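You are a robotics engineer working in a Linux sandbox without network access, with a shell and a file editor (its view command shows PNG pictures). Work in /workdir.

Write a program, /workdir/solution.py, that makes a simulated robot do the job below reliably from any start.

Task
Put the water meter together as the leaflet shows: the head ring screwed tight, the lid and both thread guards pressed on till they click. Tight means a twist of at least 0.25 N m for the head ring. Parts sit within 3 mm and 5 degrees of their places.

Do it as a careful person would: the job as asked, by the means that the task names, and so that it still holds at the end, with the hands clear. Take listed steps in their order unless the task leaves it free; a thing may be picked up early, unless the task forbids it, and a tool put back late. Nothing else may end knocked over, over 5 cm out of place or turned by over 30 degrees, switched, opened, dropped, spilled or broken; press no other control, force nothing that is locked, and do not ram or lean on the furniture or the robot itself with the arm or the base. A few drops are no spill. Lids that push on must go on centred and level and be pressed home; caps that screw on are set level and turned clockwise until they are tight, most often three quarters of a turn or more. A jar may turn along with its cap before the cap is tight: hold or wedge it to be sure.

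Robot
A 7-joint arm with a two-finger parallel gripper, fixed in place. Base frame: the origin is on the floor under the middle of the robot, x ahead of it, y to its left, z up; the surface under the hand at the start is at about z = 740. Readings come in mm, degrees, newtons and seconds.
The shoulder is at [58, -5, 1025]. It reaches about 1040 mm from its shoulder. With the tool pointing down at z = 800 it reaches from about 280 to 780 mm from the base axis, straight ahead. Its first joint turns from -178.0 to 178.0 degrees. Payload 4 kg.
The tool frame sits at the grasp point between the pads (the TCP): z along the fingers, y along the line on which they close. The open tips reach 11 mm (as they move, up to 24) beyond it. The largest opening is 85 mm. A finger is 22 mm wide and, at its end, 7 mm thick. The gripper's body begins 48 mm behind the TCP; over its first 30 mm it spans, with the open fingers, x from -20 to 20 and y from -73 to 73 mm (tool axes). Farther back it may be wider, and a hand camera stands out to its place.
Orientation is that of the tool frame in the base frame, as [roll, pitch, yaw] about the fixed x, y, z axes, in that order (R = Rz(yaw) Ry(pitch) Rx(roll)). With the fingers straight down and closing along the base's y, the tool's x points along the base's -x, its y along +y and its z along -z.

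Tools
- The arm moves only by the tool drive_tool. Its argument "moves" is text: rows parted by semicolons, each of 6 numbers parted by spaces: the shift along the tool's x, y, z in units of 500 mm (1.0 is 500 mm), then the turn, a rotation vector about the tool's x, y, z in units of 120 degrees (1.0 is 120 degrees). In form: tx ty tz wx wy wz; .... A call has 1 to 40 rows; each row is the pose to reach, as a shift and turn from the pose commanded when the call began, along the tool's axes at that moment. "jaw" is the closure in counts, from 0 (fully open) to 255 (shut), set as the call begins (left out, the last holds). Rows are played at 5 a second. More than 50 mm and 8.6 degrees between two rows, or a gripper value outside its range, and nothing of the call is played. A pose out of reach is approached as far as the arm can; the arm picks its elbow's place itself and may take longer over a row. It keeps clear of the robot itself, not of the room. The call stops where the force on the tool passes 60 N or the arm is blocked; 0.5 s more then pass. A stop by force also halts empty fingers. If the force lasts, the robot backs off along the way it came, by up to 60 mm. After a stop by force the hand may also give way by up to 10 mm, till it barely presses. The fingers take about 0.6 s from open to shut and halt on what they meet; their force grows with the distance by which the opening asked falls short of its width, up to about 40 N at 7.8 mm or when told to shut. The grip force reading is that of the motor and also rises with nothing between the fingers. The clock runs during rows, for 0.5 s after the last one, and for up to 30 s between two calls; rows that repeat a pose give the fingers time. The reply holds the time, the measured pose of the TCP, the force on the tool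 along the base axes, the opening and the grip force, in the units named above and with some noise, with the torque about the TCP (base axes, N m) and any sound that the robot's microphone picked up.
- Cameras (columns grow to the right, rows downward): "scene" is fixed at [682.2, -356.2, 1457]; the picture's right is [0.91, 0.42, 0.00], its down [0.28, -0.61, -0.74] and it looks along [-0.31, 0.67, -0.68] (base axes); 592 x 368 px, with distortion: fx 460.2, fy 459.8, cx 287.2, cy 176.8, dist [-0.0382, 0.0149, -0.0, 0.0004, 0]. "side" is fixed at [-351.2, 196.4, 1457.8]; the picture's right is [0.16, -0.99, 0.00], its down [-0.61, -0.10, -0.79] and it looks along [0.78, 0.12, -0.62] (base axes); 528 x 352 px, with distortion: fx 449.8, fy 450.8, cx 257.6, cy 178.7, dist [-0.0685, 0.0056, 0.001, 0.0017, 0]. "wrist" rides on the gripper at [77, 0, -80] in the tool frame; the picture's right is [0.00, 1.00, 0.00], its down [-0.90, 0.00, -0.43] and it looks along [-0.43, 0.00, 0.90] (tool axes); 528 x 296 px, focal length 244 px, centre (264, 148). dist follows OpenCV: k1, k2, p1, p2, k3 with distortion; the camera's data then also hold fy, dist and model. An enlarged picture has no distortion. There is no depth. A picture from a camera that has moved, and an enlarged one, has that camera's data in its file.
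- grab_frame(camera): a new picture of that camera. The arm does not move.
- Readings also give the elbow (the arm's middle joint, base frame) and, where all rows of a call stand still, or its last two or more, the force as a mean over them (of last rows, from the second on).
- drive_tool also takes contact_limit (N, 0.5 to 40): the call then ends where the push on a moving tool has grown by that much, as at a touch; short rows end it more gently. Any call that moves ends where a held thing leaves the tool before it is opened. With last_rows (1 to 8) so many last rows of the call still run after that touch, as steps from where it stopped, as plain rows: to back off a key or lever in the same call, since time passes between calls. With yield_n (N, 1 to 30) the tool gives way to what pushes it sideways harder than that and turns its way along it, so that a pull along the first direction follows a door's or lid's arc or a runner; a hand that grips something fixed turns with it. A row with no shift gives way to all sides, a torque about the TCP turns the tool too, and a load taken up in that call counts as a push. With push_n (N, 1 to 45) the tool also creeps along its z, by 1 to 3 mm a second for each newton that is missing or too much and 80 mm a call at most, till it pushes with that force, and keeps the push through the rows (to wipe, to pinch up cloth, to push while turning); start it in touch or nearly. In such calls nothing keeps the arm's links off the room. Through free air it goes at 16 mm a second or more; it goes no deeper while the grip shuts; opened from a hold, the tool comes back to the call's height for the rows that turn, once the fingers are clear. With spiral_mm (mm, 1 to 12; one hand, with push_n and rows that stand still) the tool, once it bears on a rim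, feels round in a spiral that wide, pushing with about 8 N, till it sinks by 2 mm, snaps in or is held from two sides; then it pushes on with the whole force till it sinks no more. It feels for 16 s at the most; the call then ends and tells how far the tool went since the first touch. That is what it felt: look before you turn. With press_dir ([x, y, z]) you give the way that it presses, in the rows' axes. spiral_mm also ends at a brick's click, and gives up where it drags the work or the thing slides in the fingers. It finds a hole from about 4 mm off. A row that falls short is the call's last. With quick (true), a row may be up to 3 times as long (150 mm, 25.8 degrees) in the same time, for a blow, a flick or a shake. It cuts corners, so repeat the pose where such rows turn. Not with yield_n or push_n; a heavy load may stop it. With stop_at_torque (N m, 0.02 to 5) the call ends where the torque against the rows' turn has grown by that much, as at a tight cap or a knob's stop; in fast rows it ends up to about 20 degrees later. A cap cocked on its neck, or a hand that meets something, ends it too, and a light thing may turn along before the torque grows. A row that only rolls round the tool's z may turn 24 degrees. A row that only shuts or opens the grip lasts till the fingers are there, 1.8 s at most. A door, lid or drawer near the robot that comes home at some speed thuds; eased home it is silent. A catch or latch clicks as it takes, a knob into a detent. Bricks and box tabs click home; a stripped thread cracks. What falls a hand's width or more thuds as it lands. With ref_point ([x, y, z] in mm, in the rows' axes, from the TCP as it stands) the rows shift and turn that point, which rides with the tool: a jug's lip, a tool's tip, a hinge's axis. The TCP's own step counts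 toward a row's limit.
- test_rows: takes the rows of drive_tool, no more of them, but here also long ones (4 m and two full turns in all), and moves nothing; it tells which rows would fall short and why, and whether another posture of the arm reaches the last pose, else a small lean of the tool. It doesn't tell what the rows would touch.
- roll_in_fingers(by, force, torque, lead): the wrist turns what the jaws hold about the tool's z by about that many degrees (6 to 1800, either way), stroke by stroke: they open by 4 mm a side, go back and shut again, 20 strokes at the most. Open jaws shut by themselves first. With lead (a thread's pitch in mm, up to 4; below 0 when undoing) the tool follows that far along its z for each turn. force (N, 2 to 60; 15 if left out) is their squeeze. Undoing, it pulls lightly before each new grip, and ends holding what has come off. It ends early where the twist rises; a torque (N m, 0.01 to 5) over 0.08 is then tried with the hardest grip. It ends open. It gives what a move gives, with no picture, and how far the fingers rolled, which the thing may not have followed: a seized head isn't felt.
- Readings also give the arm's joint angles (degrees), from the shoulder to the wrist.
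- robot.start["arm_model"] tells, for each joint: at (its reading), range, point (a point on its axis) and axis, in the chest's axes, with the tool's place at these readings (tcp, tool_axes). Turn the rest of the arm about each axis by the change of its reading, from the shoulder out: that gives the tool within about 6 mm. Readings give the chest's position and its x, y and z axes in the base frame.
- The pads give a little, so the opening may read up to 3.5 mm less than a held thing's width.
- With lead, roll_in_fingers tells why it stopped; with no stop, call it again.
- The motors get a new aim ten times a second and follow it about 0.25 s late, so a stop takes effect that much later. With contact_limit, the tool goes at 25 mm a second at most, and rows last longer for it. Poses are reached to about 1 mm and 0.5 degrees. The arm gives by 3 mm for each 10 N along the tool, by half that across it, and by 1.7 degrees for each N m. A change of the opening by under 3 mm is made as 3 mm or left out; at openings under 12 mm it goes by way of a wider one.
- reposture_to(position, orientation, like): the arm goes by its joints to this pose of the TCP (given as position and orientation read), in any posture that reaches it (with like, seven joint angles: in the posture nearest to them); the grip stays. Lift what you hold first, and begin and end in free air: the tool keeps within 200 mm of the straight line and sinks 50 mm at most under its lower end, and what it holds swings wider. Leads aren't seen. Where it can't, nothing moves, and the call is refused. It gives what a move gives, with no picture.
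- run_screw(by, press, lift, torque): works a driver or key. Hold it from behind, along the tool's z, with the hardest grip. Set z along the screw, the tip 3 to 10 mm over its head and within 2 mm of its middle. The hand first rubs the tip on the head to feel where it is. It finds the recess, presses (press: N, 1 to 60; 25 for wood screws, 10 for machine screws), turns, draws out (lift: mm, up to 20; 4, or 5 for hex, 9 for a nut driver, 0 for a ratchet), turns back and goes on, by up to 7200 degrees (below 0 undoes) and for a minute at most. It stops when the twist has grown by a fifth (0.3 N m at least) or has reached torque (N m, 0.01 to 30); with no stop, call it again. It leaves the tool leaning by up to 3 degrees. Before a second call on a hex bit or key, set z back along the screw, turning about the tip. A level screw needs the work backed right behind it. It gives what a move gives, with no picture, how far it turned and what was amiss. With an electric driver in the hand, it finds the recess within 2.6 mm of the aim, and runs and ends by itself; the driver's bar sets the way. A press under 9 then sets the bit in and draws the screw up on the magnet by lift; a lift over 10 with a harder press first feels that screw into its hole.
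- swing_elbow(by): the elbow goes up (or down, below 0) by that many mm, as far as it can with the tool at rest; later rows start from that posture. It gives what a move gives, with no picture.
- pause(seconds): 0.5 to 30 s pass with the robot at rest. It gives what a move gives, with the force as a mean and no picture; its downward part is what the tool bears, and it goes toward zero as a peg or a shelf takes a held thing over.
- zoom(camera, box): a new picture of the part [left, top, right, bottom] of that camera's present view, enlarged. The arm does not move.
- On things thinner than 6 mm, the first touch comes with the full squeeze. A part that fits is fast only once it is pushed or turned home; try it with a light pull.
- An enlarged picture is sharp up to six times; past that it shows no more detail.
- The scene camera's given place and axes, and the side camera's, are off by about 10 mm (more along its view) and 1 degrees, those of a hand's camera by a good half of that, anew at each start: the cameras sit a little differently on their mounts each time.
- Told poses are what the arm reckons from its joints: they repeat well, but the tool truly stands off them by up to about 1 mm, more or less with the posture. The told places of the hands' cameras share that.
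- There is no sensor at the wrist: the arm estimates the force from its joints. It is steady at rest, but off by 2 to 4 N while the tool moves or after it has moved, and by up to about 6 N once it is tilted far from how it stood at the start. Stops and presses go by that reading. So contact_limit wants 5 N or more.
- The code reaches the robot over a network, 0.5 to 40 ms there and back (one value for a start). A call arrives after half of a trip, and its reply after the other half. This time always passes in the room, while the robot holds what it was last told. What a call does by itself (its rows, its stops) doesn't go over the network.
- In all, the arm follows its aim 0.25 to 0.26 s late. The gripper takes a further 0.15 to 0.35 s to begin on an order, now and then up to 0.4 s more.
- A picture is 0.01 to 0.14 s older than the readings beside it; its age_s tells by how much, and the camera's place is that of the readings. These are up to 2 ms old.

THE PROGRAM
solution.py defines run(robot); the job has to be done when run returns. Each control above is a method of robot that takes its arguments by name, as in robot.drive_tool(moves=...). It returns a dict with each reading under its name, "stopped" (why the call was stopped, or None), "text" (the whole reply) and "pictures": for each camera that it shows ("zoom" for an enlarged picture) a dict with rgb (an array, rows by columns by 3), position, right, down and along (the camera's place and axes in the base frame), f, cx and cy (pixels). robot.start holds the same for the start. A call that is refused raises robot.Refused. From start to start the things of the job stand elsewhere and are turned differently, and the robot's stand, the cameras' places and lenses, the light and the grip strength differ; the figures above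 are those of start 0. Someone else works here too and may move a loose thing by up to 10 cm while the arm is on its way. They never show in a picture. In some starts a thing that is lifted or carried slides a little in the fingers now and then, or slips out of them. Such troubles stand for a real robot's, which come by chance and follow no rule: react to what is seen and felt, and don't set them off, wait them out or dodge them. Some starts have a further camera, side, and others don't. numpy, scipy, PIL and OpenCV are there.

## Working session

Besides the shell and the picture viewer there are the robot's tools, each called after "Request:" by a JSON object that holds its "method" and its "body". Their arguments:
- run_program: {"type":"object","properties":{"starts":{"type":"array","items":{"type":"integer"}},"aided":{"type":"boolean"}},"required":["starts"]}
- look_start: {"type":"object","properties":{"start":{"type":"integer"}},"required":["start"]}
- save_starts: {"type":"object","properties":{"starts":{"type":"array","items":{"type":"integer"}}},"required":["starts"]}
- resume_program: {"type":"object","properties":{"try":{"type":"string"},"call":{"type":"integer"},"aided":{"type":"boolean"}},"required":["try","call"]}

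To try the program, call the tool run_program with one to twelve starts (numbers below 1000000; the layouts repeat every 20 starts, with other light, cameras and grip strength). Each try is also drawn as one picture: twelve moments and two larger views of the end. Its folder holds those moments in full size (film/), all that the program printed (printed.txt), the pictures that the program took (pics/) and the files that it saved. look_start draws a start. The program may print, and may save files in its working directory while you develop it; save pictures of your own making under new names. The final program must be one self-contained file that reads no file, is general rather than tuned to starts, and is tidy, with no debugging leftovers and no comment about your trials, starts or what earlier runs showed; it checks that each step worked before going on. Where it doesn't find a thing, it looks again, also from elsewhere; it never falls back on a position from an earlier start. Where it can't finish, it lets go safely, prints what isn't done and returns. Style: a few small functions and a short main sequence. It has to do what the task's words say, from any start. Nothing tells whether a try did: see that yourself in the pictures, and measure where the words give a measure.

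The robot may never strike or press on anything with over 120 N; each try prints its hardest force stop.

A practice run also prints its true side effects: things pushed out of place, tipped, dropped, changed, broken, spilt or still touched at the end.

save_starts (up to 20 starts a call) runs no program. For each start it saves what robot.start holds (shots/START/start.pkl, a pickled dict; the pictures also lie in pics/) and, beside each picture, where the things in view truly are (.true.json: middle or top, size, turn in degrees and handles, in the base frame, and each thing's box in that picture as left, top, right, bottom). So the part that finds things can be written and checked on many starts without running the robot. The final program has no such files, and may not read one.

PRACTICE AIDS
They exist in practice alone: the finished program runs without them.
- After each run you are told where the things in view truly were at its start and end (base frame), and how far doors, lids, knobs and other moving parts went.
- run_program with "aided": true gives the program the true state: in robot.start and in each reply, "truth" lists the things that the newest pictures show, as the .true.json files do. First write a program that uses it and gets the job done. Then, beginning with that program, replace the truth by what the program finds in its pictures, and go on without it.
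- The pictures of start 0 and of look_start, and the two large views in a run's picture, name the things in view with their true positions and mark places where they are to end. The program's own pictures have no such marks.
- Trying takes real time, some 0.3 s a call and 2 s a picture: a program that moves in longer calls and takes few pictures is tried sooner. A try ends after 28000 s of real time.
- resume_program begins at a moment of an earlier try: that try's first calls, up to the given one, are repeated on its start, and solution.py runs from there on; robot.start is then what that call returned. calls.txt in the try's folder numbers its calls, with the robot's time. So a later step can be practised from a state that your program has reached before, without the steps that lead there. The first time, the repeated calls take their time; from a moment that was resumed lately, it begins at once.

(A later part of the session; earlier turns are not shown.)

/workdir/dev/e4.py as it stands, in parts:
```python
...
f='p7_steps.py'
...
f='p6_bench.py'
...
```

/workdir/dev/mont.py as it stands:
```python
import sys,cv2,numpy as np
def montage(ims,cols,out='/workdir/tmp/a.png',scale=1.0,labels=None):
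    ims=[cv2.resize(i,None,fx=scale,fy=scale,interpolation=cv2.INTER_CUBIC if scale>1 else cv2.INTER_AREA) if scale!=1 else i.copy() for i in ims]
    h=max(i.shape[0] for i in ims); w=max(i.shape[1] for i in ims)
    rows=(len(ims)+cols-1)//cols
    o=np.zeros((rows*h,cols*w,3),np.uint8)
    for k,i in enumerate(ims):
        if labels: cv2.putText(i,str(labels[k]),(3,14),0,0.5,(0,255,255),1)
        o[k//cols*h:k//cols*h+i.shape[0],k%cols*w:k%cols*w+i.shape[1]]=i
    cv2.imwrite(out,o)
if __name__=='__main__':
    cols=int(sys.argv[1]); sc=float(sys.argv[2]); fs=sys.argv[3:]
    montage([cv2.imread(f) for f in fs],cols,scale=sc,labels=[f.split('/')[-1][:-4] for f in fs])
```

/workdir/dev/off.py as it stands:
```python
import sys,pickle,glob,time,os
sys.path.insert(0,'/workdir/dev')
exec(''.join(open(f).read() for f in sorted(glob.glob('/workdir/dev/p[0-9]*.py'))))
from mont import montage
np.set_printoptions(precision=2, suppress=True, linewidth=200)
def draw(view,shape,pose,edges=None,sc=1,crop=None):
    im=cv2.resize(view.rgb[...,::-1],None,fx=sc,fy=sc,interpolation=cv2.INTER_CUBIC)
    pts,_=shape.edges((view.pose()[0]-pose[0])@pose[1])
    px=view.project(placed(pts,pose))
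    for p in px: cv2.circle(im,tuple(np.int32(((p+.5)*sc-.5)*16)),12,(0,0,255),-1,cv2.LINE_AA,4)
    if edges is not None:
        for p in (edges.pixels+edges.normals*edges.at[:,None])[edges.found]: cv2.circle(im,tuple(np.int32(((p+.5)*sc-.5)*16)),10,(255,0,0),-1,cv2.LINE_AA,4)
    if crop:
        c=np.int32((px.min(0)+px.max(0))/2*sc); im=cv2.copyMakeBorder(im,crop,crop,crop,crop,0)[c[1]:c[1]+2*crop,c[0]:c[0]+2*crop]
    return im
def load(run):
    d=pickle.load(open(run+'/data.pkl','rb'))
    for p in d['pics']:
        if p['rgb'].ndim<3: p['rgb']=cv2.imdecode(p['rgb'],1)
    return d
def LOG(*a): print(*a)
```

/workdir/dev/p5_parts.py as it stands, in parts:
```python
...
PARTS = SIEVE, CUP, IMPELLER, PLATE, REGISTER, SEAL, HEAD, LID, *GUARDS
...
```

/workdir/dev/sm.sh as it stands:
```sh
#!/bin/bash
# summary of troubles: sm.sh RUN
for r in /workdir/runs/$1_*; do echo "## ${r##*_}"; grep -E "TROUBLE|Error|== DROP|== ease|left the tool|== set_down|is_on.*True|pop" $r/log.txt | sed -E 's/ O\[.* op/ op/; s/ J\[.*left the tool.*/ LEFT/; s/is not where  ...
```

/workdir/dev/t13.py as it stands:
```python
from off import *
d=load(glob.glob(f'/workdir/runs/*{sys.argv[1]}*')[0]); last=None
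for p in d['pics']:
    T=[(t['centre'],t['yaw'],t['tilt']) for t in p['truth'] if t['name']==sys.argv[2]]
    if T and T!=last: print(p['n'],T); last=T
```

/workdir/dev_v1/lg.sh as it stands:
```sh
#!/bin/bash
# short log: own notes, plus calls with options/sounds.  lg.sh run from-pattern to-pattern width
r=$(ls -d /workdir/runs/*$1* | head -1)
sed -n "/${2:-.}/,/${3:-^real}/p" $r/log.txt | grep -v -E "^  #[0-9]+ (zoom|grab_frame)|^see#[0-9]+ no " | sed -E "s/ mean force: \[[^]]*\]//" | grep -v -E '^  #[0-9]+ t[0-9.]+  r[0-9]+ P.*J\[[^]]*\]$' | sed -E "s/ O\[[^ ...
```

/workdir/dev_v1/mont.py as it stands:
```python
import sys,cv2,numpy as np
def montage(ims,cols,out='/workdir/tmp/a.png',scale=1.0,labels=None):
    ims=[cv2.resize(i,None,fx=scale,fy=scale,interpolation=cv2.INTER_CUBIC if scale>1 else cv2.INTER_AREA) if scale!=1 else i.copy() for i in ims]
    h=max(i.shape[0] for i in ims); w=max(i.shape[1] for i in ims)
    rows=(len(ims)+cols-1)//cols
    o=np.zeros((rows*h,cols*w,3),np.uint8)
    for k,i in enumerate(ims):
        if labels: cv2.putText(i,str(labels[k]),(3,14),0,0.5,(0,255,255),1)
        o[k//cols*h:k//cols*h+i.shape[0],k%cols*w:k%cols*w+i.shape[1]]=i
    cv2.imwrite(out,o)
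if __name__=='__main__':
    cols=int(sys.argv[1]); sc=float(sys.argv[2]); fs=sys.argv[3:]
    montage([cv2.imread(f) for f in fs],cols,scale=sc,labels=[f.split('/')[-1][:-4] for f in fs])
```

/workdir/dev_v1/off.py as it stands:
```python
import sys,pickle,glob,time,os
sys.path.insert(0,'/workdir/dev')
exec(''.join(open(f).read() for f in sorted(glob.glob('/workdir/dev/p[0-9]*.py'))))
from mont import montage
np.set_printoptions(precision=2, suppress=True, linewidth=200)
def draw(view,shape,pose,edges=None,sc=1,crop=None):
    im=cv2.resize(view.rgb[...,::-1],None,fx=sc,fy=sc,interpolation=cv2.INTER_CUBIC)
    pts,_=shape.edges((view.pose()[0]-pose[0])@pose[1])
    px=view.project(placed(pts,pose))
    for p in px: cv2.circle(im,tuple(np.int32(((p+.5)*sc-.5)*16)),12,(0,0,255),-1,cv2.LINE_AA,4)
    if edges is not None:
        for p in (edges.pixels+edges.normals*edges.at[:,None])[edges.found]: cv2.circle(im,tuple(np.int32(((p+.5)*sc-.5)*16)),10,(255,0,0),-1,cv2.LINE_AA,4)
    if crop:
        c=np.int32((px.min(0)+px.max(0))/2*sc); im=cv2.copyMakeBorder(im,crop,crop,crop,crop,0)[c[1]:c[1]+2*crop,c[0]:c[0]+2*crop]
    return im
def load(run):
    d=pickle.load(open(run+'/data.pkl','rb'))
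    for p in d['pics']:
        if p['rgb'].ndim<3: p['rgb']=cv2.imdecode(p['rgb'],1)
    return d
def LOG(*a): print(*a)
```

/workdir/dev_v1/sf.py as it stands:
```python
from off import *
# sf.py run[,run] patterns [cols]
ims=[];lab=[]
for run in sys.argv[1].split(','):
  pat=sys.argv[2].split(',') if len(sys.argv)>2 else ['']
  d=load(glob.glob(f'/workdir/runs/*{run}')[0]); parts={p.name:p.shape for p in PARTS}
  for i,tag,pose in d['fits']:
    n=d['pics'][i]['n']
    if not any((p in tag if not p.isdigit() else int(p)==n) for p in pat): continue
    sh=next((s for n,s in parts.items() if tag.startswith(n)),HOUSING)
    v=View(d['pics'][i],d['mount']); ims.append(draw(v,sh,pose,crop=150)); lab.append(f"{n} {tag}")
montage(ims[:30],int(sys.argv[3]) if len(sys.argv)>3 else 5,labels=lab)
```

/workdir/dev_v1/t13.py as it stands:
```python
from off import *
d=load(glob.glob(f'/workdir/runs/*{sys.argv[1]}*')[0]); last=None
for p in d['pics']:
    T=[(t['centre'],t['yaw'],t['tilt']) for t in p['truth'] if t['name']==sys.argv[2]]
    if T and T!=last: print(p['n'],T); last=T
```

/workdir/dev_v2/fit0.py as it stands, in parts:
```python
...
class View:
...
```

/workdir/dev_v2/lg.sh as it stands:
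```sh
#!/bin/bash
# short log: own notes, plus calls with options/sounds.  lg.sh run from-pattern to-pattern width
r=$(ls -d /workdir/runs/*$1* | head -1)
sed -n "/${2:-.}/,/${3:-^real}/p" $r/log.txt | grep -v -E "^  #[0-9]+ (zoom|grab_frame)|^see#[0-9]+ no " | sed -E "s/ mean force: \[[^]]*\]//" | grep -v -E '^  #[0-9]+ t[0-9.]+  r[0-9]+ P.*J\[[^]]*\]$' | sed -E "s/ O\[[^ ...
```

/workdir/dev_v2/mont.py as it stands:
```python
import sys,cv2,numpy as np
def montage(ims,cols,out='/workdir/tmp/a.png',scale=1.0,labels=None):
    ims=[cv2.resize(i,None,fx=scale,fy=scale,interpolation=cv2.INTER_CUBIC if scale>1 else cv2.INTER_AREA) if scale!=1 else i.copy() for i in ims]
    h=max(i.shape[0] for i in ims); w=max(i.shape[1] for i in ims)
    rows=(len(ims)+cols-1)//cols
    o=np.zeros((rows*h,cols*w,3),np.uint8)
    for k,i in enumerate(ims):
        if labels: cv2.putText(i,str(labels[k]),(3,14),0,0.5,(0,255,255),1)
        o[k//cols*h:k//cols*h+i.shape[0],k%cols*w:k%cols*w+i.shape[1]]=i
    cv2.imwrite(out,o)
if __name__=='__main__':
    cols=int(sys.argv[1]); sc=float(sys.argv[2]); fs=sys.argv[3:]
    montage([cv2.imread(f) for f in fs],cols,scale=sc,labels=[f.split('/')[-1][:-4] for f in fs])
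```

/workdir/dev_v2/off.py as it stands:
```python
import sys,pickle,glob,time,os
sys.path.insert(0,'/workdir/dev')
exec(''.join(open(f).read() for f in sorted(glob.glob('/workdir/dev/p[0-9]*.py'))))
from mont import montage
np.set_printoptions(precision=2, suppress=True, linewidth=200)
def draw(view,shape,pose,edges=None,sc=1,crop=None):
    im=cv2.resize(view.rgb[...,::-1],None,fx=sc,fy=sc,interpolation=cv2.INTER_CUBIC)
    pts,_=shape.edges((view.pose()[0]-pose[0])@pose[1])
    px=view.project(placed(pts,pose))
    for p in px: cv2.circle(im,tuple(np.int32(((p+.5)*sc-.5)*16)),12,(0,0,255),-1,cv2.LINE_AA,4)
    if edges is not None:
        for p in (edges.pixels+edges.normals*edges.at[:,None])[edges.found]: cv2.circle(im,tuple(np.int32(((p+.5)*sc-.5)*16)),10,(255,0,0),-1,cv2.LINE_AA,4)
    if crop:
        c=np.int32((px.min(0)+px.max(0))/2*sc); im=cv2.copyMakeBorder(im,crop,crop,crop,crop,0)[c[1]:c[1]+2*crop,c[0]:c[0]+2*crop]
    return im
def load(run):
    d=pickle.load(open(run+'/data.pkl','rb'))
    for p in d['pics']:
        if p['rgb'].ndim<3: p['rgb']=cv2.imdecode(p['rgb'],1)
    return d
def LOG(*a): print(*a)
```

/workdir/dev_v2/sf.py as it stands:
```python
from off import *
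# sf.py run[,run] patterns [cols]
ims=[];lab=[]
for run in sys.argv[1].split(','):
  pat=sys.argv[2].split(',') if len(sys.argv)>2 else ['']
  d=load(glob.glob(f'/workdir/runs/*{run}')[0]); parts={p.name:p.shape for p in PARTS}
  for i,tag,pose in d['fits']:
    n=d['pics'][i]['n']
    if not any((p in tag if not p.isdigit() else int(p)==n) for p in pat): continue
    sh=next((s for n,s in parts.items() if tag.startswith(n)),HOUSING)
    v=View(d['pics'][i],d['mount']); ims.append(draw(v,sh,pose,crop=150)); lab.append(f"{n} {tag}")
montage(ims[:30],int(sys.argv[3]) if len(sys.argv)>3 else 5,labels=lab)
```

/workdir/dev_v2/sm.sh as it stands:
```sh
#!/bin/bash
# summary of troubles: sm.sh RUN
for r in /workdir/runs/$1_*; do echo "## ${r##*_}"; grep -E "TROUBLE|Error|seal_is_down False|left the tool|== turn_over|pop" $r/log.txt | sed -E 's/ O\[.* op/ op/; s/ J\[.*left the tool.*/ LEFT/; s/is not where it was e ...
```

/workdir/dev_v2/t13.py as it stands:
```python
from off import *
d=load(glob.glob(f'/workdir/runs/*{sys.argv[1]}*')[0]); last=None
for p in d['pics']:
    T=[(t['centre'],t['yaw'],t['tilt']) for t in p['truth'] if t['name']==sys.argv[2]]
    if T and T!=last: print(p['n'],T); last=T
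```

Request:
{"method": "run_program", "body": {"starts": [26,31,37,38,23,24], "aided": true}}

```text
start 26: the program ran to its end; ended at 277 s after 144 calls; force stops 0; side effects: wm cup is still touched; picture: runs/032_start26/film.png
truly, at the start (base frame, mm): sieve basket middle [272.0, 452.0, 752.0], turned 142.0 degrees; measuring cup middle [396.0, 416.0, 755.0], turned 177.0 degrees; impeller middle [351.0, 713.0, 763.0], turned 151.0 degrees; bearing plate middle [486.0, 596.0, 747.0], turned 103.0 degrees; dial register middle [369.0, 590.0, 752.0], turned 53.0 degrees; seal ring middle [527.0, 336.0, 752.0], turned -45.0 degrees; head ring middle [638.0, 445.0, 771.0], turned -64.0 degrees; dial lid middle [586.0, 537.0, 746.0], turned -156.0 degrees; thread guard middle [354.0, 453.0, 756.0], turned -119.0 degrees; thread guard middle [448.0, 366.0, 756.0], turned -115.0 degrees
truly, at the end (base frame, mm): sieve basket middle [488.0, 502.0, 804.0], turned 168.0 degrees; measuring cup middle [19.0, 113.0, 157.0], turned -35.0 degrees; impeller middle [351.0, 713.0, 763.0], turned 151.0 degrees; bearing plate middle [486.0, 596.0, 747.0], turned 103.0 degrees; dial register middle [369.0, 590.0, 752.0], turned 53.0 degrees; seal ring middle [527.0, 336.0, 752.0], turned -45.0 degrees; head ring middle [638.0, 445.0, 771.0], turned -64.0 degrees; dial lid middle [586.0, 537.0, 746.0], turned -156.0 degrees; thread guard middle [354.0, 453.0, 756.0], turned -119.0 degrees; thread guard middle [448.0, 366.0, 756.0], turned -115.0 degrees; seal tin middle [92.0, 785.0, 748.0], turned -45.0 degrees; brown mailer right inner wall middle [15.0, 854.0, 741.0], turned to 0.0 degrees (shut 90.0, open 0.0); brown mailer right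 wall top middle [-9.0, 879.0, 741.0], turned to 0.0 degrees (shut 90.0, open 0.0); brown mailer right front ear middle [-105.0, 850.0, 741.0], turned to -0.0 degrees (shut 90.0, open 0.0); brown mailer right outer wall middle [-35.0, 904.0, 741.0], turned to -0.0 degrees (shut 90.0, open 0.0); brown mailer right back ear middle [19.0, 974.0, 741.0], turned to 0.0 degrees (shut 90.0, open 0.0)
truly, parts that move: brown mailer right inner wall turns from 90 (shut) to 0 (open) degrees: 0 at the start, 0 to 0 on the way, 0 at the end; brown mailer right wall top turns from 90 (shut) to 0 (open) degrees: 0 at the start, 0 to 0 on the way, 0 at the end; brown mailer right outer wall turns from 90 (shut) to 0 (open) degrees: -0 at the start, -0 to -0 on the way, -0 at the end; brown mailer right back ear turns from 90 (shut) to 0 (open) degrees: 0 at the start, 0 to 0 on the way, 0 at the end; brown mailer right front ear turns from 90 (shut) to 0 (open) degrees: -0 at the start, -0 to -0 on the way, -0 at the end
Stopped, because the measuring cup is not where it was expected. Not fitted: measuring cup, impeller, bearing plate, dial register, seal ring, head ring, dial lid, thread guard, second thread guard

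start 31: the program ran to its end; ended at 559 s after 326 calls; force stops 0; side effects: none; picture: runs/032_start31/film.png
truly, at the start (base frame, mm): sieve basket middle [299.0, 723.0, 752.0], turned -150.0 degrees; measuring cup middle [269.0, 566.0, 755.0], turned -95.0 degrees; impeller middle [590.0, 494.0, 763.0], turned -36.0 degrees; bearing plate middle [221.0, 513.0, 747.0], turned 45.0 degrees; dial register middle [625.0, 385.0, 752.0], turned 172.0 degrees; seal ring middle [492.0, 369.0, 752.0], turned -41.0 degrees; head ring middle [418.0, 304.0, 771.0], turned -92.0 degrees; dial lid middle [538.0, 628.0, 746.0], turned -37.0 degrees; thread guard middle [407.0, 468.0, 756.0], turned -137.0 degrees; thread guard middle [333.0, 426.0, 756.0], turned -84.0 degrees
truly, at the end (base frame, mm): sieve basket middle [452.0, 538.0, 804.0], turned -87.0 degrees; measuring cup middle [452.0, 538.0, 810.0], turned -70.0 degrees; impeller middle [453.0, 538.0, 821.0], turned 59.0 degrees; bearing plate middle [452.0, 538.0, 828.0], turned 60.0 degrees; dial register middle [453.0, 538.0, 847.0], turned 55.0 degrees; seal ring middle [502.0, 480.0, 767.0], turned -25.0 degrees; head ring middle [418.0, 304.0, 771.0], turned -92.0 degrees; dial lid middle [538.0, 628.0, 746.0], turned -37.0 degrees; thread guard middle [407.0, 468.0, 756.0], turned -137.0 degrees; thread guard middle [333.0, 426.0, 756.0], turned -84.0 degrees; leaflet middle [641.0, 771.0, 873.0], turned -46.0 degrees
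truly, parts that move: brown mailer right inner wall turns from 90 (shut) to 0 (open) degrees: 0 at the start, 0 to 0 on the way, 0 at the end; brown mailer right wall top turns from 90 (shut) to 0 (open) degrees: 0 at the start, 0 to 0 on the way, 0 at the end; brown mailer right back ear turns from 90 (shut) to 0 (open) degrees: 0 at the start, 0 to 0 on the way, 0 at the end; brown mailer right outer wall turns from 90 (shut) to 0 (open) degrees: -0 at the start, -0 to -0 on the way, -0 at the end
Stopped, because the seal ring is not where it was expected. Not fitted: seal ring, head ring, dial lid, thread guard, second thread guard

start 37: the program ran to its end; ended at 701 s after 367 calls; force stops 0; side effects: none; picture: runs/032_start37/film.png
truly, at the start (base frame, mm): sieve basket middle [194.0, 428.0, 752.0], turned 146.0 degrees; measuring cup middle [282.0, 439.0, 755.0], turned 178.0 degrees; impeller middle [96.0, 420.0, 763.0], turned -99.0 degrees; bearing plate middle [348.0, 479.0, 747.0], turned 25.0 degrees; dial register middle [284.0, 660.0, 752.0], turned 152.0 degrees; seal ring middle [456.0, 194.0, 752.0], turned -45.0 degrees; head ring middle [378.0, 132.0, 771.0], turned -59.0 degrees; dial lid middle [609.0, 141.0, 746.0], turned -16.0 degrees; thread guard middle [226.0, 371.0, 756.0], turned -104.0 degrees; thread guard middle [319.0, 262.0, 756.0], turned -116.0 degrees
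truly, at the end (base frame, mm): sieve basket middle [417.0, 361.0, 804.0], turned 177.0 degrees; measuring cup middle [416.0, 361.0, 810.0], turned -101.0 degrees; impeller middle [349.0, 407.0, 755.0], turned -37.0 degrees; bearing plate middle [348.0, 481.0, 747.0], turned 25.0 degrees; dial register middle [284.0, 660.0, 752.0], turned 152.0 degrees; seal ring middle [456.0, 194.0, 752.0], turned -45.0 degrees; head ring middle [378.0, 132.0, 771.0], turned -59.0 degrees; dial lid middle [609.0, 141.0, 746.0], turned -16.0 degrees; thread guard middle [226.0, 371.0, 756.0], turned -104.0 degrees; thread guard middle [319.0, 262.0, 756.0], turned -116.0 degrees; leaflet middle [588.0, 615.0, 873.0], turned -50.0 degrees
truly, parts that move: brown mailer right inner wall turns from 90 (shut) to 0 (open) degrees: 0 at the start, 0 to 0 on the way, 0 at the end; brown mailer right wall top turns from 90 (shut) to 0 (open) degrees: 0 at the start, 0 to 0 on the way, 0 at the end; brown mailer right outer wall turns from 90 (shut) to 0 (open) degrees: -0 at the start, -0 to -0 on the way, -0 at the end; brown mailer right back ear turns from 90 (shut) to 0 (open) degrees: 0 at the start, 0 to 0 on the way, 0 at the end; brown mailer right front ear turns from 90 (shut) to 0 (open) degrees: -0 at the start, -0 to -0 on the way, -0 at the end
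Stopped, because the fingers met something at the impeller. Not fitted: impeller, bearing plate, dial register, seal ring, head ring, dial lid, thread guard, second thread guard

start 38: the program ran to its end; ended at 605 s after 378 calls; force stops 0; side effects: none; picture: runs/032_start38/film.png
truly, at the start (base frame, mm): sieve basket middle [164.0, 543.0, 752.0], turned 149.0 degrees; measuring cup middle [492.0, 351.0, 755.0], turned 98.0 degrees; impeller middle [327.0, 343.0, 763.0], turned -91.0 degrees; bearing plate middle [291.0, 442.0, 747.0], turned 34.0 degrees; dial register middle [263.0, 548.0, 752.0], turned 81.0 degrees; seal ring middle [456.0, 265.0, 752.0], turned -45.0 degrees; head ring middle [353.0, 589.0, 771.0], turned 174.0 degrees; dial lid middle [588.0, 368.0, 746.0], turned 167.0 degrees; thread guard middle [251.0, 339.0, 756.0], turned -94.0 degrees; thread guard middle [351.0, 295.0, 756.0], turned -90.0 degrees
truly, at the end (base frame, mm): sieve basket middle [417.0, 432.0, 804.0], turned -159.0 degrees; measuring cup middle [418.0, 432.0, 810.0], turned 179.0 degrees; impeller middle [417.0, 432.0, 821.0], turned -44.0 degrees; bearing plate middle [417.0, 432.0, 828.0], turned 170.0 degrees; dial register middle [416.0, 432.0, 847.0], turned 48.0 degrees; seal ring middle [421.0, 421.0, 844.0], turned 30.0 degrees; head ring middle [353.0, 589.0, 771.0], turned 174.0 degrees; dial lid middle [588.0, 368.0, 746.0], turned 167.0 degrees; thread guard middle [251.0, 339.0, 756.0], turned -94.0 degrees; thread guard middle [351.0, 295.0, 756.0], turned -90.0 degrees; seal tin middle [21.0, 714.0, 748.0], turned -45.0 degrees; brown mailer right inner wall middle [-55.0, 783.0, 741.0], turned to 0.0 degrees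 (shut 90.0, open 0.0); brown mailer right wall top middle [-80.0, 808.0, 741.0], turned to 0.0 degrees (shut 90.0, open 0.0)
truly, parts that move: brown mailer right inner wall turns from 90 (shut) to 0 (open) degrees: 0 at the start, 0 to 0 on the way, 0 at the end; brown mailer right wall top turns from 90 (shut) to 0 (open) degrees: 0 at the start, 0 to 0 on the way, 0 at the end; brown mailer right outer wall turns from 90 (shut) to 0 (open) degrees: -0 at the start, -0 to -0 on the way, -0 at the end; brown mailer right front ear turns from 90 (shut) to 0 (open) degrees: -0 at the start, -0 to -0 on the way, -0 at the end; brown mailer right back ear turns from 90 (shut) to 0 (open) degrees: 0 at the start, 0 to 0 on the way, 0 at the end
Stopped, because the seal ring is nowhere to be seen. Not fitted: seal ring, head ring, dial lid, thread guard, second thread guard

start 23: the program ran to its end; ended at 280 s after 148 calls; force stops 0; side effects: none; picture: runs/032_start23/film.png
truly, at the start (base frame, mm): sieve basket middle [473.0, 576.0, 752.0], turned -42.0 degrees; measuring cup middle [282.0, 346.0, 755.0], turned -150.0 degrees; impeller middle [340.0, 219.0, 763.0], turned -178.0 degrees; bearing plate middle [388.0, 396.0, 747.0], turned 54.0 degrees; dial register middle [392.0, 518.0, 752.0], turned 8.0 degrees; seal ring middle [527.0, 195.0, 752.0], turned -45.0 degrees; head ring middle [619.0, 257.0, 771.0], turned 176.0 degrees; dial lid middle [746.0, 138.0, 746.0], turned 175.0 degrees; thread guard middle [385.0, 292.0, 756.0], turned -94.0 degrees; thread guard middle [544.0, 287.0, 756.0], turned -126.0 degrees; seal tin middle [92.0, 643.0, 748.0], turned -45.0 degrees; brown mailer right inner wall middle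 [16.0, 713.0, 741.0], turned to 0.0 degrees (shut 90.0, open 0.0); brown mailer right wall top middle [-9.0, 738.0, 741.0], turned to 0.0 degrees (shut 90.0, open 0.0); brown mailer right front ear middle [-105.0, 709.0, 741.0], turned to -0.0 degrees (shut 90.0, open 0.0)
truly, at the end (base frame, mm): sieve basket middle [481.0, 599.0, 761.0], turned -14.0 degrees; measuring cup middle [282.0, 346.0, 755.0], turned -150.0 degrees; impeller middle [340.0, 219.0, 763.0], turned -178.0 degrees; bearing plate middle [388.0, 396.0, 747.0], turned 54.0 degrees; dial register middle [392.0, 518.0, 752.0], turned 8.0 degrees; seal ring middle [527.0, 195.0, 752.0], turned -45.0 degrees; head ring middle [619.0, 257.0, 771.0], turned 176.0 degrees; dial lid middle [746.0, 138.0, 746.0], turned 175.0 degrees; thread guard middle [385.0, 292.0, 756.0], turned -94.0 degrees; thread guard middle [544.0, 287.0, 756.0], turned -126.0 degrees; seal tin middle [92.0, 643.0, 748.0], turned -45.0 degrees; brown mailer right inner wall middle [16.0, 713.0, 741.0], turned to 0.0 degrees (shut 90.0, open 0.0); brown mailer right wall top middle [-9.0, 738.0, 741.0], turned to 0.0 degrees (shut 90.0, open 0.0); brown mailer right outer wall middle [-35.0, 763.0, 741.0], turned to -0.0 degrees (shut 90.0, open 0.0); brown mailer right back ear middle [19.0, 833.0, 741.0], turned to 0.0 degrees (shut 90.0, open 0.0); brown mailer right front ear middle [-105.0, 709.0, 741.0], turned to -0.0 degrees (shut 90.0, open 0.0)
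truly, parts that move: brown mailer right inner wall turns from 90 (shut) to 0 (open) degrees: 0 at the start, 0 to 0 on the way, 0 at the end; brown mailer right wall top turns from 90 (shut) to 0 (open) degrees: 0 at the start, 0 to 0 on the way, 0 at the end; brown mailer right front ear turns from 90 (shut) to 0 (open) degrees: -0 at the start, -0 to -0 on the way, -0 at the end; brown mailer right outer wall turns from 90 (shut) to 0 (open) degrees: -0 at the start, -0 to -0 on the way, -0 at the end; brown mailer right back ear turns from 90 (shut) to 0 (open) degrees: 0 at the start, 0 to 0 on the way, 0 at the end; brown mailer right lid wing turns from 90 (shut) to 0 (open) degrees: 0 at the start, 0 to 0 on the way, 0 at the end
Stopped, because the sieve basket is not where it was expected. Not fitted: sieve basket, measuring cup, impeller, bearing plate, dial register, seal ring, head ring, dial lid, thread guard, second thread guard

start 24: the program ran to its end; ended at 664 s after 387 calls; force stops 0; side effects: none; picture: runs/032_start24/film.png
truly, at the start (base frame, mm): sieve basket middle [318.0, 531.0, 752.0], turned -51.0 degrees; measuring cup middle [576.0, 289.0, 755.0], turned 48.0 degrees; impeller middle [536.0, 508.0, 763.0], turned 9.0 degrees; bearing plate middle [382.0, 473.0, 747.0], turned 83.0 degrees; dial register middle [261.0, 302.0, 752.0], turned 19.0 degrees; seal ring middle [527.0, 195.0, 752.0], turned -45.0 degrees; head ring middle [451.0, 536.0, 771.0], turned -24.0 degrees; dial lid middle [761.0, 180.0, 746.0], turned -9.0 degrees; thread guard middle [337.0, 289.0, 756.0], turned -105.0 degrees; thread guard middle [444.0, 167.0, 756.0], turned -86.0 degrees; seal tin middle [92.0, 643.0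, 748.0], turned -45.0 degrees
truly, at the end (base frame, mm): sieve basket middle [488.0, 361.0, 804.0], turned -12.0 degrees; measuring cup middle [487.0, 361.0, 810.0], turned 22.0 degrees; impeller middle [487.0, 361.0, 821.0], turned 58.0 degrees; bearing plate middle [487.0, 362.0, 828.0], turned 128.0 degrees; dial register middle [488.0, 361.0, 847.0], turned 117.0 degrees; seal ring middle [488.0, 360.0, 798.0], turned 12.0 degrees; head ring middle [29.0, 760.0, 771.0], turned 11.0 degrees; dial lid middle [761.0, 180.0, 746.0], turned -9.0 degrees; thread guard middle [337.0, 289.0, 756.0], turned -105.0 degrees; thread guard middle [444.0, 167.0, 756.0], turned -86.0 degrees; seal tin middle [92.0, 643.0, 748.0], turned -45.0 degrees; brown mailer right inner wall middle [15.0, 712.0, 741.0], turned to 0.1 degrees (shut 90.0, open 0.0); brown mailer right wall top middle [-10.0, 737.0, 741.0], turned to -0.0 degrees (shut 90.0, open 0.0)
truly, parts that move: brown mailer right inner wall turns from 90 (shut) to 0 (open) degrees: 0 at the start, 0 to 0.1 on the way, 0.1 at the end; brown mailer right wall top turns from 90 (shut) to 0 (open) degrees: 0 at the start, 0 to 0 on the way, -0 at the end; brown mailer right outer wall turns from 90 (shut) to 0 (open) degrees: -0 at the start, -0 to -0 on the way, -0 at the end; brown mailer right back ear turns from 90 (shut) to 0 (open) degrees: 0 at the start, 0 to 0 on the way, 0 at the end; brown mailer right lid wing turns from 90 (shut) to 0 (open) degrees: 0 at the start, 0 to 0 on the way, 0 at the end
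Stopped, because the head ring is nowhere to be seen. Not fitted: head ring, dial lid, thread guard, second thread guard
```

```bash
cd /workdir/dev; ./sm.sh 032 | uniq -c | cut -c5-; cat > dr.sh <<'E'
#!/bin/bash
# what follows each drop
grep -E "^== (DROP|find_caught|set_down)|is_on|TROUBLE|^see.*(find_caught|<find_again|is_on| NO )|^see.* find_again" /workdir/runs/$1/log.txt | grep -v "slipped out" | sed -n "/${2:-.}/,\$p" | sed -E 's/ d \[.* tilt/ tilt/; s/array//g; s/measure_loose<//; s/note_parts<survey/sv/; s/<[a-z_<]+//; s/ +/ /g; s/sup 0\./sup ./; s/([0-9])\.[0-9]*([] ,])/\1\2/g; s/ col True//; s/is not where it was expected/NOT THERE/' | cut -c1-135 | head -${3:-20}
E
chmod +x dr.sh
```

```text
  1 ## start23
  1   #75 t79.3  r13 P[463.6, 576.3, 894.8] op37.2 g0.1 LEFT
  1 TROUBLE the sieve basket NOT THERE is_seated<is_on
  1 TROUBLE the sieve basket NOT THERE measure_loose<find_again
  1 TROUBLE the sieve basket NOT THERE is_seated<is_on
  1 TROUBLE the sieve basket NOT THERE measure_loose<find_again
  1 TROUBLE the sieve basket NOT THERE is_seated<is_on
  1 TROUBLE the sieve basket NOT THERE measure_loose<find_again
  1 TROUBLE the sieve basket NOT THERE is_seated<is_on
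  1 TROUBLE the sieve basket NOT THERE measure_loose<find_again
  1 TROUBLE the sieve basket NOT THERE is_seated<is_on
  1 TROUBLE the sieve basket NOT THERE measure_loose<find_again
  1 TROUBLE the sieve basket NOT THERE is_seated<is_on
  1 TROUBLE the sieve basket NOT THERE measure_loose<find_again
  1 ## start24
  1 == DROP sieve basket off 106 z 86 # 52
  1 TROUBLE the sieve basket NOT THERE is_seated<is_on
  1 == DROP measuring cup off 25 z 97 # 101
  1 TROUBLE the measuring cup NOT THERE is_seated<is_on
  1 TROUBLE the measuring cup NOT THERE find_caught
  1 == set_down measuring cup # 127
  1 see#144 ok sieve basket is_seated<is_on<check_beneath [486.34 360.37 804.55] d [-0.51 -0.25  0.05] rot [ 0.25 -0.05  0.  ] tilt 0.
  1 -> is_on ('sieve basket', True)
  1 == DROP impeller off 104 z 106 # 180
  1 TROUBLE the impeller NOT THERE is_seated<is_on
  1 see#197 ok measuring cup is_seated<is_on<check_beneath [486.31 360.09 810.06] d [-0.28 -0.4  -0.44] rot [ 0.45 -0.23 -0.  ] tilt 0
  1 -> is_on ('measuring cup', True)
  1 == DROP dial register off 105 z 102 # 259
  1 TROUBLE the dial register NOT THERE is_seated<is_on
  1 see#276 ok bearing plate is_seated<is_on<check_beneath [486.42 361.13 828.34] d [-0.96  0.29 -0.66] rot [-0.06 -0.35  0.  ] tilt 0
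  1 -> is_on ('bearing plate', True)
  1 == DROP head ring off 79 z 141 # 347
  1 TROUBLE the head ring NOT THERE is_seated<is_on
  1 TROUBLE the head ring is nowhere to be seen find_again
  1 ## start26
  1 TROUBLE that is not the housing see_housing<calibrate<find_housing
  1 == DROP measuring cup off 53 z 97 # 70
  1 TROUBLE the measuring cup NOT THERE is_seated<is_on
  1 TROUBLE the measuring cup NOT THERE find_caught
  1 TROUBLE the measuring cup NOT THERE measure_loose<find_again
  1 TROUBLE the measuring cup NOT THERE is_seated<is_on
  1 TROUBLE the measuring cup NOT THERE grip
  1 TROUBLE the measuring cup NOT THERE is_seated<is_on
  1 TROUBLE the measuring cup NOT THERE measure_loose<find_again
  1 TROUBLE the measuring cup NOT THERE is_seated<is_on
  1 TROUBLE the measuring cup NOT THERE measure_loose<find_again
  1 TROUBLE the measuring cup NOT THERE is_seated<is_on
  1 TROUBLE the measuring cup NOT THERE measure_loose<find_again
  1 TROUBLE the measuring cup NOT THERE is_seated<is_on
  1 TROUBLE the measuring cup NOT THERE measure_loose<find_again
  1 ## start31
  1 TROUBLE the bearing plate NOT THERE grip
  1 TROUBLE the bearing plate NOT THERE is_seated<is_on
  1 see#130 ok impeller is_seated<is_on<check_beneath [452.33 537.87 821.38] d [-0.36  0.5  -0.12] rot [ 0.3  -0.13 -0.  ] tilt 0.3 su
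  1 -> is_on ('impeller', True)
  1 == DROP dial register off 105 z 87 # 166
  1 TROUBLE the dial register NOT THERE is_seated<is_on
  1 see#183 ok bearing plate is_seated<is_on<check_beneath [451.77 538.26 828.15] d [-1.04  0.17 -0.85] rot [-0.67 -0.28 -0.  ] tilt 0
  1 -> is_on ('bearing plate', True)
  1 == DROP seal ring off 104 z 76 # 223
  1 TROUBLE the seal ring NOT THERE measure_loose<find_again
  1 see#252 ok dial register is_seated<is_on<check_beneath [453.   538.28 847.15] d [-0.24  1.19 -0.85] rot [ 0.24  0.08 -0.  ] tilt 0
  1 -> is_on ('dial register', True)
  1 TROUBLE the seal ring NOT THERE grip
  1 TROUBLE the seal ring NOT THERE measure_loose<find_again
  1 see#283 ok dial register is_seated<is_on<check_beneath [452.9  538.14 847.13] d [-0.2   1.01 -0.87] rot [ 0.25  0.05 -0.  ] tilt 0
  1 -> is_on ('dial register', True)
  1 TROUBLE the seal ring NOT THERE grip
  1 see#302 ok dial register is_seated<is_on<check_beneath [452.92 537.97 846.97] d [-0.07  0.91 -1.03] rot [ 0.24  0.05 -0.  ] tilt 0
  1 -> is_on ('dial register', True)
  1 TROUBLE the seal ring NOT THERE grip
  1 TROUBLE the seal ring NOT THERE measure_loose<find_again
  1 ## start37
  1 == DROP sieve basket off 23 z 87 # 46
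  1 TROUBLE the sieve basket NOT THERE is_seated<is_on
  1 TROUBLE the sieve basket NOT THERE find_caught
  1 == DROP measuring cup off 105 z 52 # 99
  1 TROUBLE the measuring cup NOT THERE is_seated<is_on
  1 == set_down measuring cup # 122
  1 == set_down measuring cup # 144
  1 == set_down measuring cup # 168
  1 == set_down measuring cup # 191
  1 TROUBLE the measuring cup does not stand up find_again
  1 TROUBLE the measuring cup NOT THERE is_seated<is_on
  1 == set_down measuring cup # 217
  1 see#233 ok sieve basket is_seated<is_on<check_beneath [417.32 361.55 804.3 ] d [-0.76  0.09 -0.2 ] rot [ 0.4  -0.25  0.  ] tilt 0.
  1 -> is_on ('sieve basket', True)
  1 == DROP impeller off 92 z 106 # 271
  1 TROUBLE the impeller NOT THERE is_seated<is_on
  1 TROUBLE the fingers met something at the impeller grip<find_again
  1 TROUBLE the impeller NOT THERE is_seated<is_on
  1 TROUBLE the fingers met something at the impeller grip<find_again
  1 TROUBLE the impeller NOT THERE is_seated<is_on
  1 TROUBLE the fingers met something at the impeller grip<find_again
  1 TROUBLE the impeller NOT THERE is_seated<is_on
  1 TROUBLE the fingers met something at the impeller grip<find_again
  1 TROUBLE the impeller NOT THERE is_seated<is_on
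  1 TROUBLE the fingers met something at the impeller grip<find_again
  1 TROUBLE the impeller NOT THERE is_seated<is_on
  1 TROUBLE the fingers met something at the impeller grip<find_again
  1 ## start38
  1 == DROP sieve basket off 20 z 88 # 43
  1 TROUBLE the sieve basket NOT THERE is_seated<is_on
  1 see#51 NO sieve basket is_seated<is_on [417.47 434.24 801.54] d [-0.79  1.78 -2.95] rot [-1.5   0.31  0.  ] tilt 1.5 sup 0.49 col 
  1 == DROP measuring cup off 104 z 47 # 98
  1 TROUBLE the measuring cup NOT THERE is_seated<is_on
  1 see#113 ok sieve basket is_seated<is_on<check_beneath [416.03 431.79 805.64] d [-0.12 -0.9   1.15] rot [-1.15  0.51 -0.  ] tilt 1.
  1 -> is_on ('sieve basket', True)
  1 == DROP bearing plate off 84 z 124 # 176
  1 TROUBLE the bearing plate NOT THERE is_seated<is_on
  1 see#195 ok impeller is_seated<is_on<check_beneath [417.13 432.67 821.33] d [ 0.14  0.86 -0.17] rot [0.26 0.01 0.  ] tilt 0.3 sup 0
  1 -> is_on ('impeller', True)
  1 == DROP dial register off 63 z 124 # 234
  1 TROUBLE the dial register NOT THERE is_seated<is_on
  1 TROUBLE the dial register NOT THERE measure_loose<find_again
  1 TROUBLE the dial register NOT THERE is_seated<is_on
  1 == set_down dial register # 266
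  1 == set_down dial register # 289
  1 see#307 ok bearing plate is_seated<is_on<check_beneath [416.65 432.61 828.31] d [-0.14  0.36 -0.69] rot [-0.17 -0.06 -0.  ] tilt 0
  1 -> is_on ('bearing plate', True)
  1 == DROP seal ring off 17 z 139 # 346
  1 TROUBLE the seal ring is nowhere to be seen find_again
```

```bash
cd /workdir/dev; cat > sm.sh <<'E'
#!/bin/bash
# summary of troubles: sm.sh RUN
for r in /workdir/runs/$1_*; do echo "## ${r##*_}"; grep -E "^(TROUBLE|== DROP|== ease|== set_down|END)|Error|left the tool|pop" $r/log.txt | grep -v -E "slipped out|is_seated<is_on|find_caught|not the housing" | sed -E 's/ O\[.* op/ op/; s/ J\[.*left the tool.*/ LEFT/; s/is not where it was expected/NOT THERE/; s/TROUBLE the /! /; s/^== //; s/ # [0-9]+$//' | cut -c1-110 | uniq -c | sed -E 's/^ +1 //; s/^ +//' | tr '\n' ';'; echo; done
E
./dr.sh 032_start23 . 5; grep -E "^see.*(survey<find_again| measure_loose<find)" ../runs/032_start23/log.txt | head -3 | cut -c1-250;  ./dr.sh 032_start26 DROP 9;  grep -E "^see.*(survey<find_again| measure_loose<find)" ../runs/032_start26/log.txt | head -3| cut -c1-250; python3 t13.py 032_start26 'measuring cup'; ./dr.sh 032_start31 'DROP seal' 9; python3 t13.py 032_start24 'head ring'; ./dr.sh 032_start37 'DROP meas' 14
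```

```text
TROUBLE the sieve basket NOT THERE is_seated
see#83 NO sieve basket is_seated [489 362 801] tilt 1 sup .59 col False ('T', [481, 599, 761], 90)
-> is_on ('sieve basket', False)
see#88 ok sieve basket sv [272 588 762] tilt 96 sup .6 ('T', [481, 599, 761], 90)
TROUBLE the sieve basket NOT THERE find_again
see#88 ok sieve basket measure_loose<note_parts<survey<find_again [272.39 588.63 762.22] d [ 1.09  0.47 -5.62] rot [ 6.5  -6.76  0.  ] tilt 96.7 sup 0.6 col True ('T', [481.0, 599.0, 761.0], 90)
see#91 NO sieve basket measure_loose<find_again [266.57 588.24 752.5 ] d [ 5.82 -0.39 -0.  ] rot [ 0.  0. -0.] tilt 180.0 sup 0.07 col False ('T', [481.0, 599.0, 761.0], 90)
see#98 ok sieve basket measure_loose<note_parts<survey<find_again [ 62.09 614.25 762.61] d [ 0.35 -1.27 -5.16] rot [ 6.06 -1.51  0.  ] tilt 91.5 sup 0.59 col True ('T', [481.0, 599.0, 761.0], 90)
== DROP measuring cup off 53 z 97 # 70
TROUBLE the measuring cup NOT THERE is_seated
see#78 NO measuring cup is_seated [489 503 808] tilt 1 sup .69 col False ('T', [19, 113, 157], 90)
-> is_on ('measuring cup', False)
== find_caught measuring cup # 79
TROUBLE the measuring cup NOT THERE find_caught
see#82 NO measuring cup find_caught [483 504 815] tilt 46 sup .68 col False ('T', [19, 113, 157], 90)
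see#85 ok measuring cup sv [493 241 759 ] tilt 90 sup .71 ('T', [19, 113, 157], 90)
TROUBLE the measuring cup NOT THERE find_again
see#85 ok measuring cup measure_loose<note_parts<survey<find_again [493.51 241.99 759.5 ] d [-0.08  6.78 -2.16] rot [12.93 -0.28 -0.  ] tilt 90.3 sup 0.71 col True ('T', [19.0, 113.0, 157.0], 90)
see#87 NO measuring cup measure_loose<find_again [489.05 241.74 763.77] d [ 1.02 -3.83 -3.38] rot [-3.93 -0.45 -0.  ] tilt 68.0 sup 0.1 col False ('T', [19.0, 113.0, 157.0], 90)
see#94 ok measuring cup measure_loose<note_parts<survey<find_again [256.85 376.95 765.65] d [ 2.44  1.15 -4.19] rot [  3.12 -10.26  -0.  ] tilt 122.7 sup 0.7 col True ('T', [19.0, 113.0, 157.0], 90)
2 [([396.0, 416.0, 755.0], 177.0, 0)]
78 [([19.0, 113.0, 157.0], -35.0, 90)]
== DROP seal ring off 104 z 76 # 223
-> is_on ('seal ring', False)
see#234 ok seal ring sv [492 497 771] tilt 77 sup .44 ('T', [502, 480, 767], 113)
TROUBLE the seal ring NOT THERE find_again
see#237 NO seal ring find_again [497 485 769] tilt 67 sup .45 col False ('T', [502, 480, 767], 113)
-> is_on ('seal ring', False)
see#245 ok seal ring sv [494 489 771] tilt 90 sup .44 ('T', [502, 480, 767], 113)
see#248 ok seal ring find_again [497 478 769] tilt 78 sup .51 ('T', [502, 480, 767], 113)
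see#252 ok dial register is_seated [453 538 847] tilt 0 sup .73 ('T', [453, 538, 847], 0)
2 [([451.0, 536.0, 771.0], -24.0, 0)]
355 [([29.0, 760.0, 771.0], 11.0, 95)]
== DROP measuring cup off 105 z 52 # 99
TROUBLE the measuring cup NOT THERE is_seated
see#106 NO measuring cup is_seated [419 363 808 ] tilt 2 sup .56 col False ('T', [313, 366, 758], 90)
-> is_on ('measuring cup', False)
see#109 ok measuring cup sv [314 366 757] tilt 88 sup .77 ('T', [313, 366, 758], 90)
see#112 ok measuring cup find_again [313 367 756] tilt 88 sup .82 ('T', [313, 366, 758], 90)
see#117 ok measuring cup grip [313 365 756] tilt 89 sup .6 ('T', [313, 366, 758], 90)
see#119 ok measuring cup grip [313 365 756] tilt 89 sup .62 ('T', [313, 366, 758], 90)
see#121 ok measuring cup grip [313 365 756 ] tilt 89 sup .67 ('T', [313, 366, 758], 90)
== set_down measuring cup # 122
see#133 ok measuring cup sv [235 496 752] tilt 179 sup .99
see#135 ok measuring cup find_again [236 496 753] tilt 179 sup .99
see#139 ok measuring cup grip [235 495 753] tilt 179 sup .99
see#141 ok measuring cup grip [236 495 754] tilt 179 sup .96
```

```bash
cd /workdir/dev; python3 - <<'E'
from off import *
ims=[];lab=[]
for run,ns in (('032_start26',(83,85,87,94)),('032_start23',(86,88,91,98)),('032_start37',(131,133,135)),('032_start31',(237,248))):
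    d=load('/workdir/runs/'+run); parts={p.name:p.shape for p in PARTS}
    for i,p in enumerate(d['pics']):
        if p['n'] in ns:
            v=View(p,d['mount']); f=[x for x in d['fits'] if x[0]==i]
            im=draw(v,next(s for n,s in parts.items() if f[0][1].startswith(n)),f[0][2]) if f else p['rgb'][...,::-1]
            ims.append(cv2.resize(im,None,fx=300/im.shape[1],fy=300/im.shape[1],interpolation=cv2.INTER_AREA)); lab.append(f"{run[-2:]} {p['n']}")
montage(ims,4,labels=lab)
E
```

```text
(no output)
```

View /workdir/tmp/a.png

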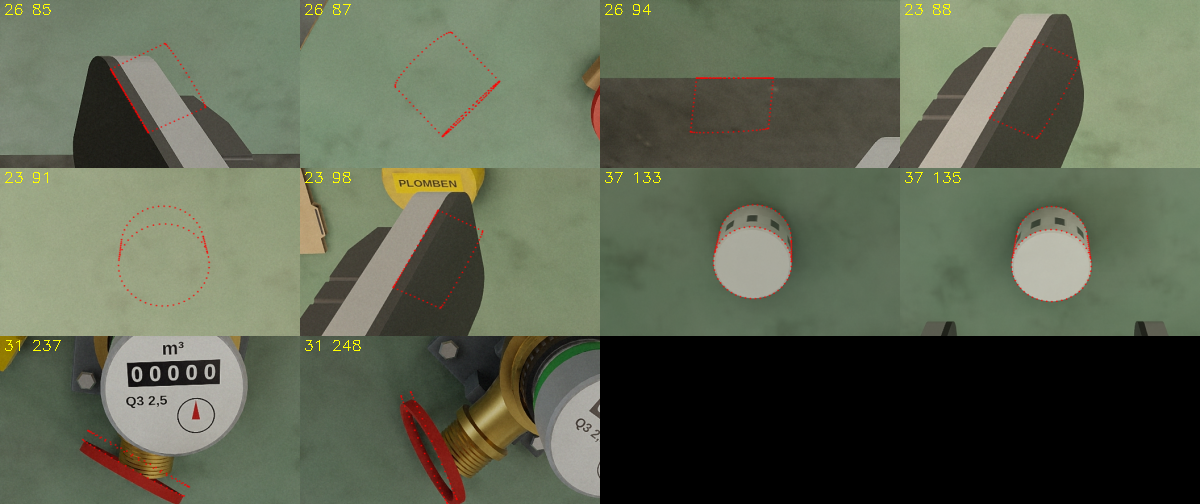

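```bash
cd /workdir/dev; python3 sf.py 032_start37 109,112,117,121,155,157,179,181,202,281,284,289 6; ./lg.sh 032_start37 'DROP impeller' 'TROUBLE the fingers' 170 | tail -12; python3 t13.py 032_start37 'measuring cup'
```

```text
 #278 {'jaw': 1} r1 P[418.4, 360.3, 920.1] F[0.7, 2, 4.1] op84.8 g0.0
TROUBLE the impeller is not where it was expected is_seated
see#279 NO impeller is_seated [418.3 360.2 822.2] d [ 0.2 -0.1 0.7] rot [0.1 1.4 0. ] tilt 1.4 sup 0.2 col False T[349, 407, 755], 90)
-> is_on ('impeller', False)
== find_again impeller # 279
see#283 ok impeller measure_loose [350.0 407.0 754.0] d [-0.0 -3.8 6.4] rot [-6.5 0. -0. ] tilt 90.0 sup 0.7 T[349, 407, 755], 90)
see#285 ok impeller measure_loose [349.5 406.9 754.0] d [ 0.0 -3.1 -0.1] rot [-6.7 -0. 0. ] tilt 90.0 sup 0.8 T[349, 407, 755], 90)
-> choose_fallen_grasp (array([362.8, 424.8, 770.7]), 'head', -127, 'pitch', -30)
 #286 {'jaw': 178} r1 P[361.7, 423.2, 883.7] F[0.1, 1.6, 2.2] op25.2 g0.0
see#289 ok impeller grip [349.0 406.5 754.1] d [ 0.3 -0.2 -0.6] rot [-0.0 -0.4 -0. ] tilt 90.5 sup 0.8 T[349, 407, 755], 90)
 #290 {'cl': 6} r4 P[363.4, 425.4, 812.5] F[-2, 1.8, 2.7] op25.2 g0.1 stopped in row 3: the force on the tool changed by as much as was asked; the commanded pose now lies
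TROUBLE the fingers met something at the impeller grip
2 [([282.0, 439.0, 755.0], 178.0, 0)]
106 [([313.0, 366.0, 758.0], 165.0, 90)]
155 [([235.0, 557.0, 758.0], -30.0, 90)]
203 [([234.0, 558.0, 758.0], -170.0, 90)]
227 [([175.0, 556.0, 755.0], -116.0, 0)]
246 [([335.0, 428.0, 854.0], -101.0, 0)]
248 [([417.0, 362.0, 854.0], -101.0, 0)]
251 [([418.0, 362.0, 835.0], -101.0, 0)]
259 [([416.0, 361.0, 810.0], -101.0, 0)]
```

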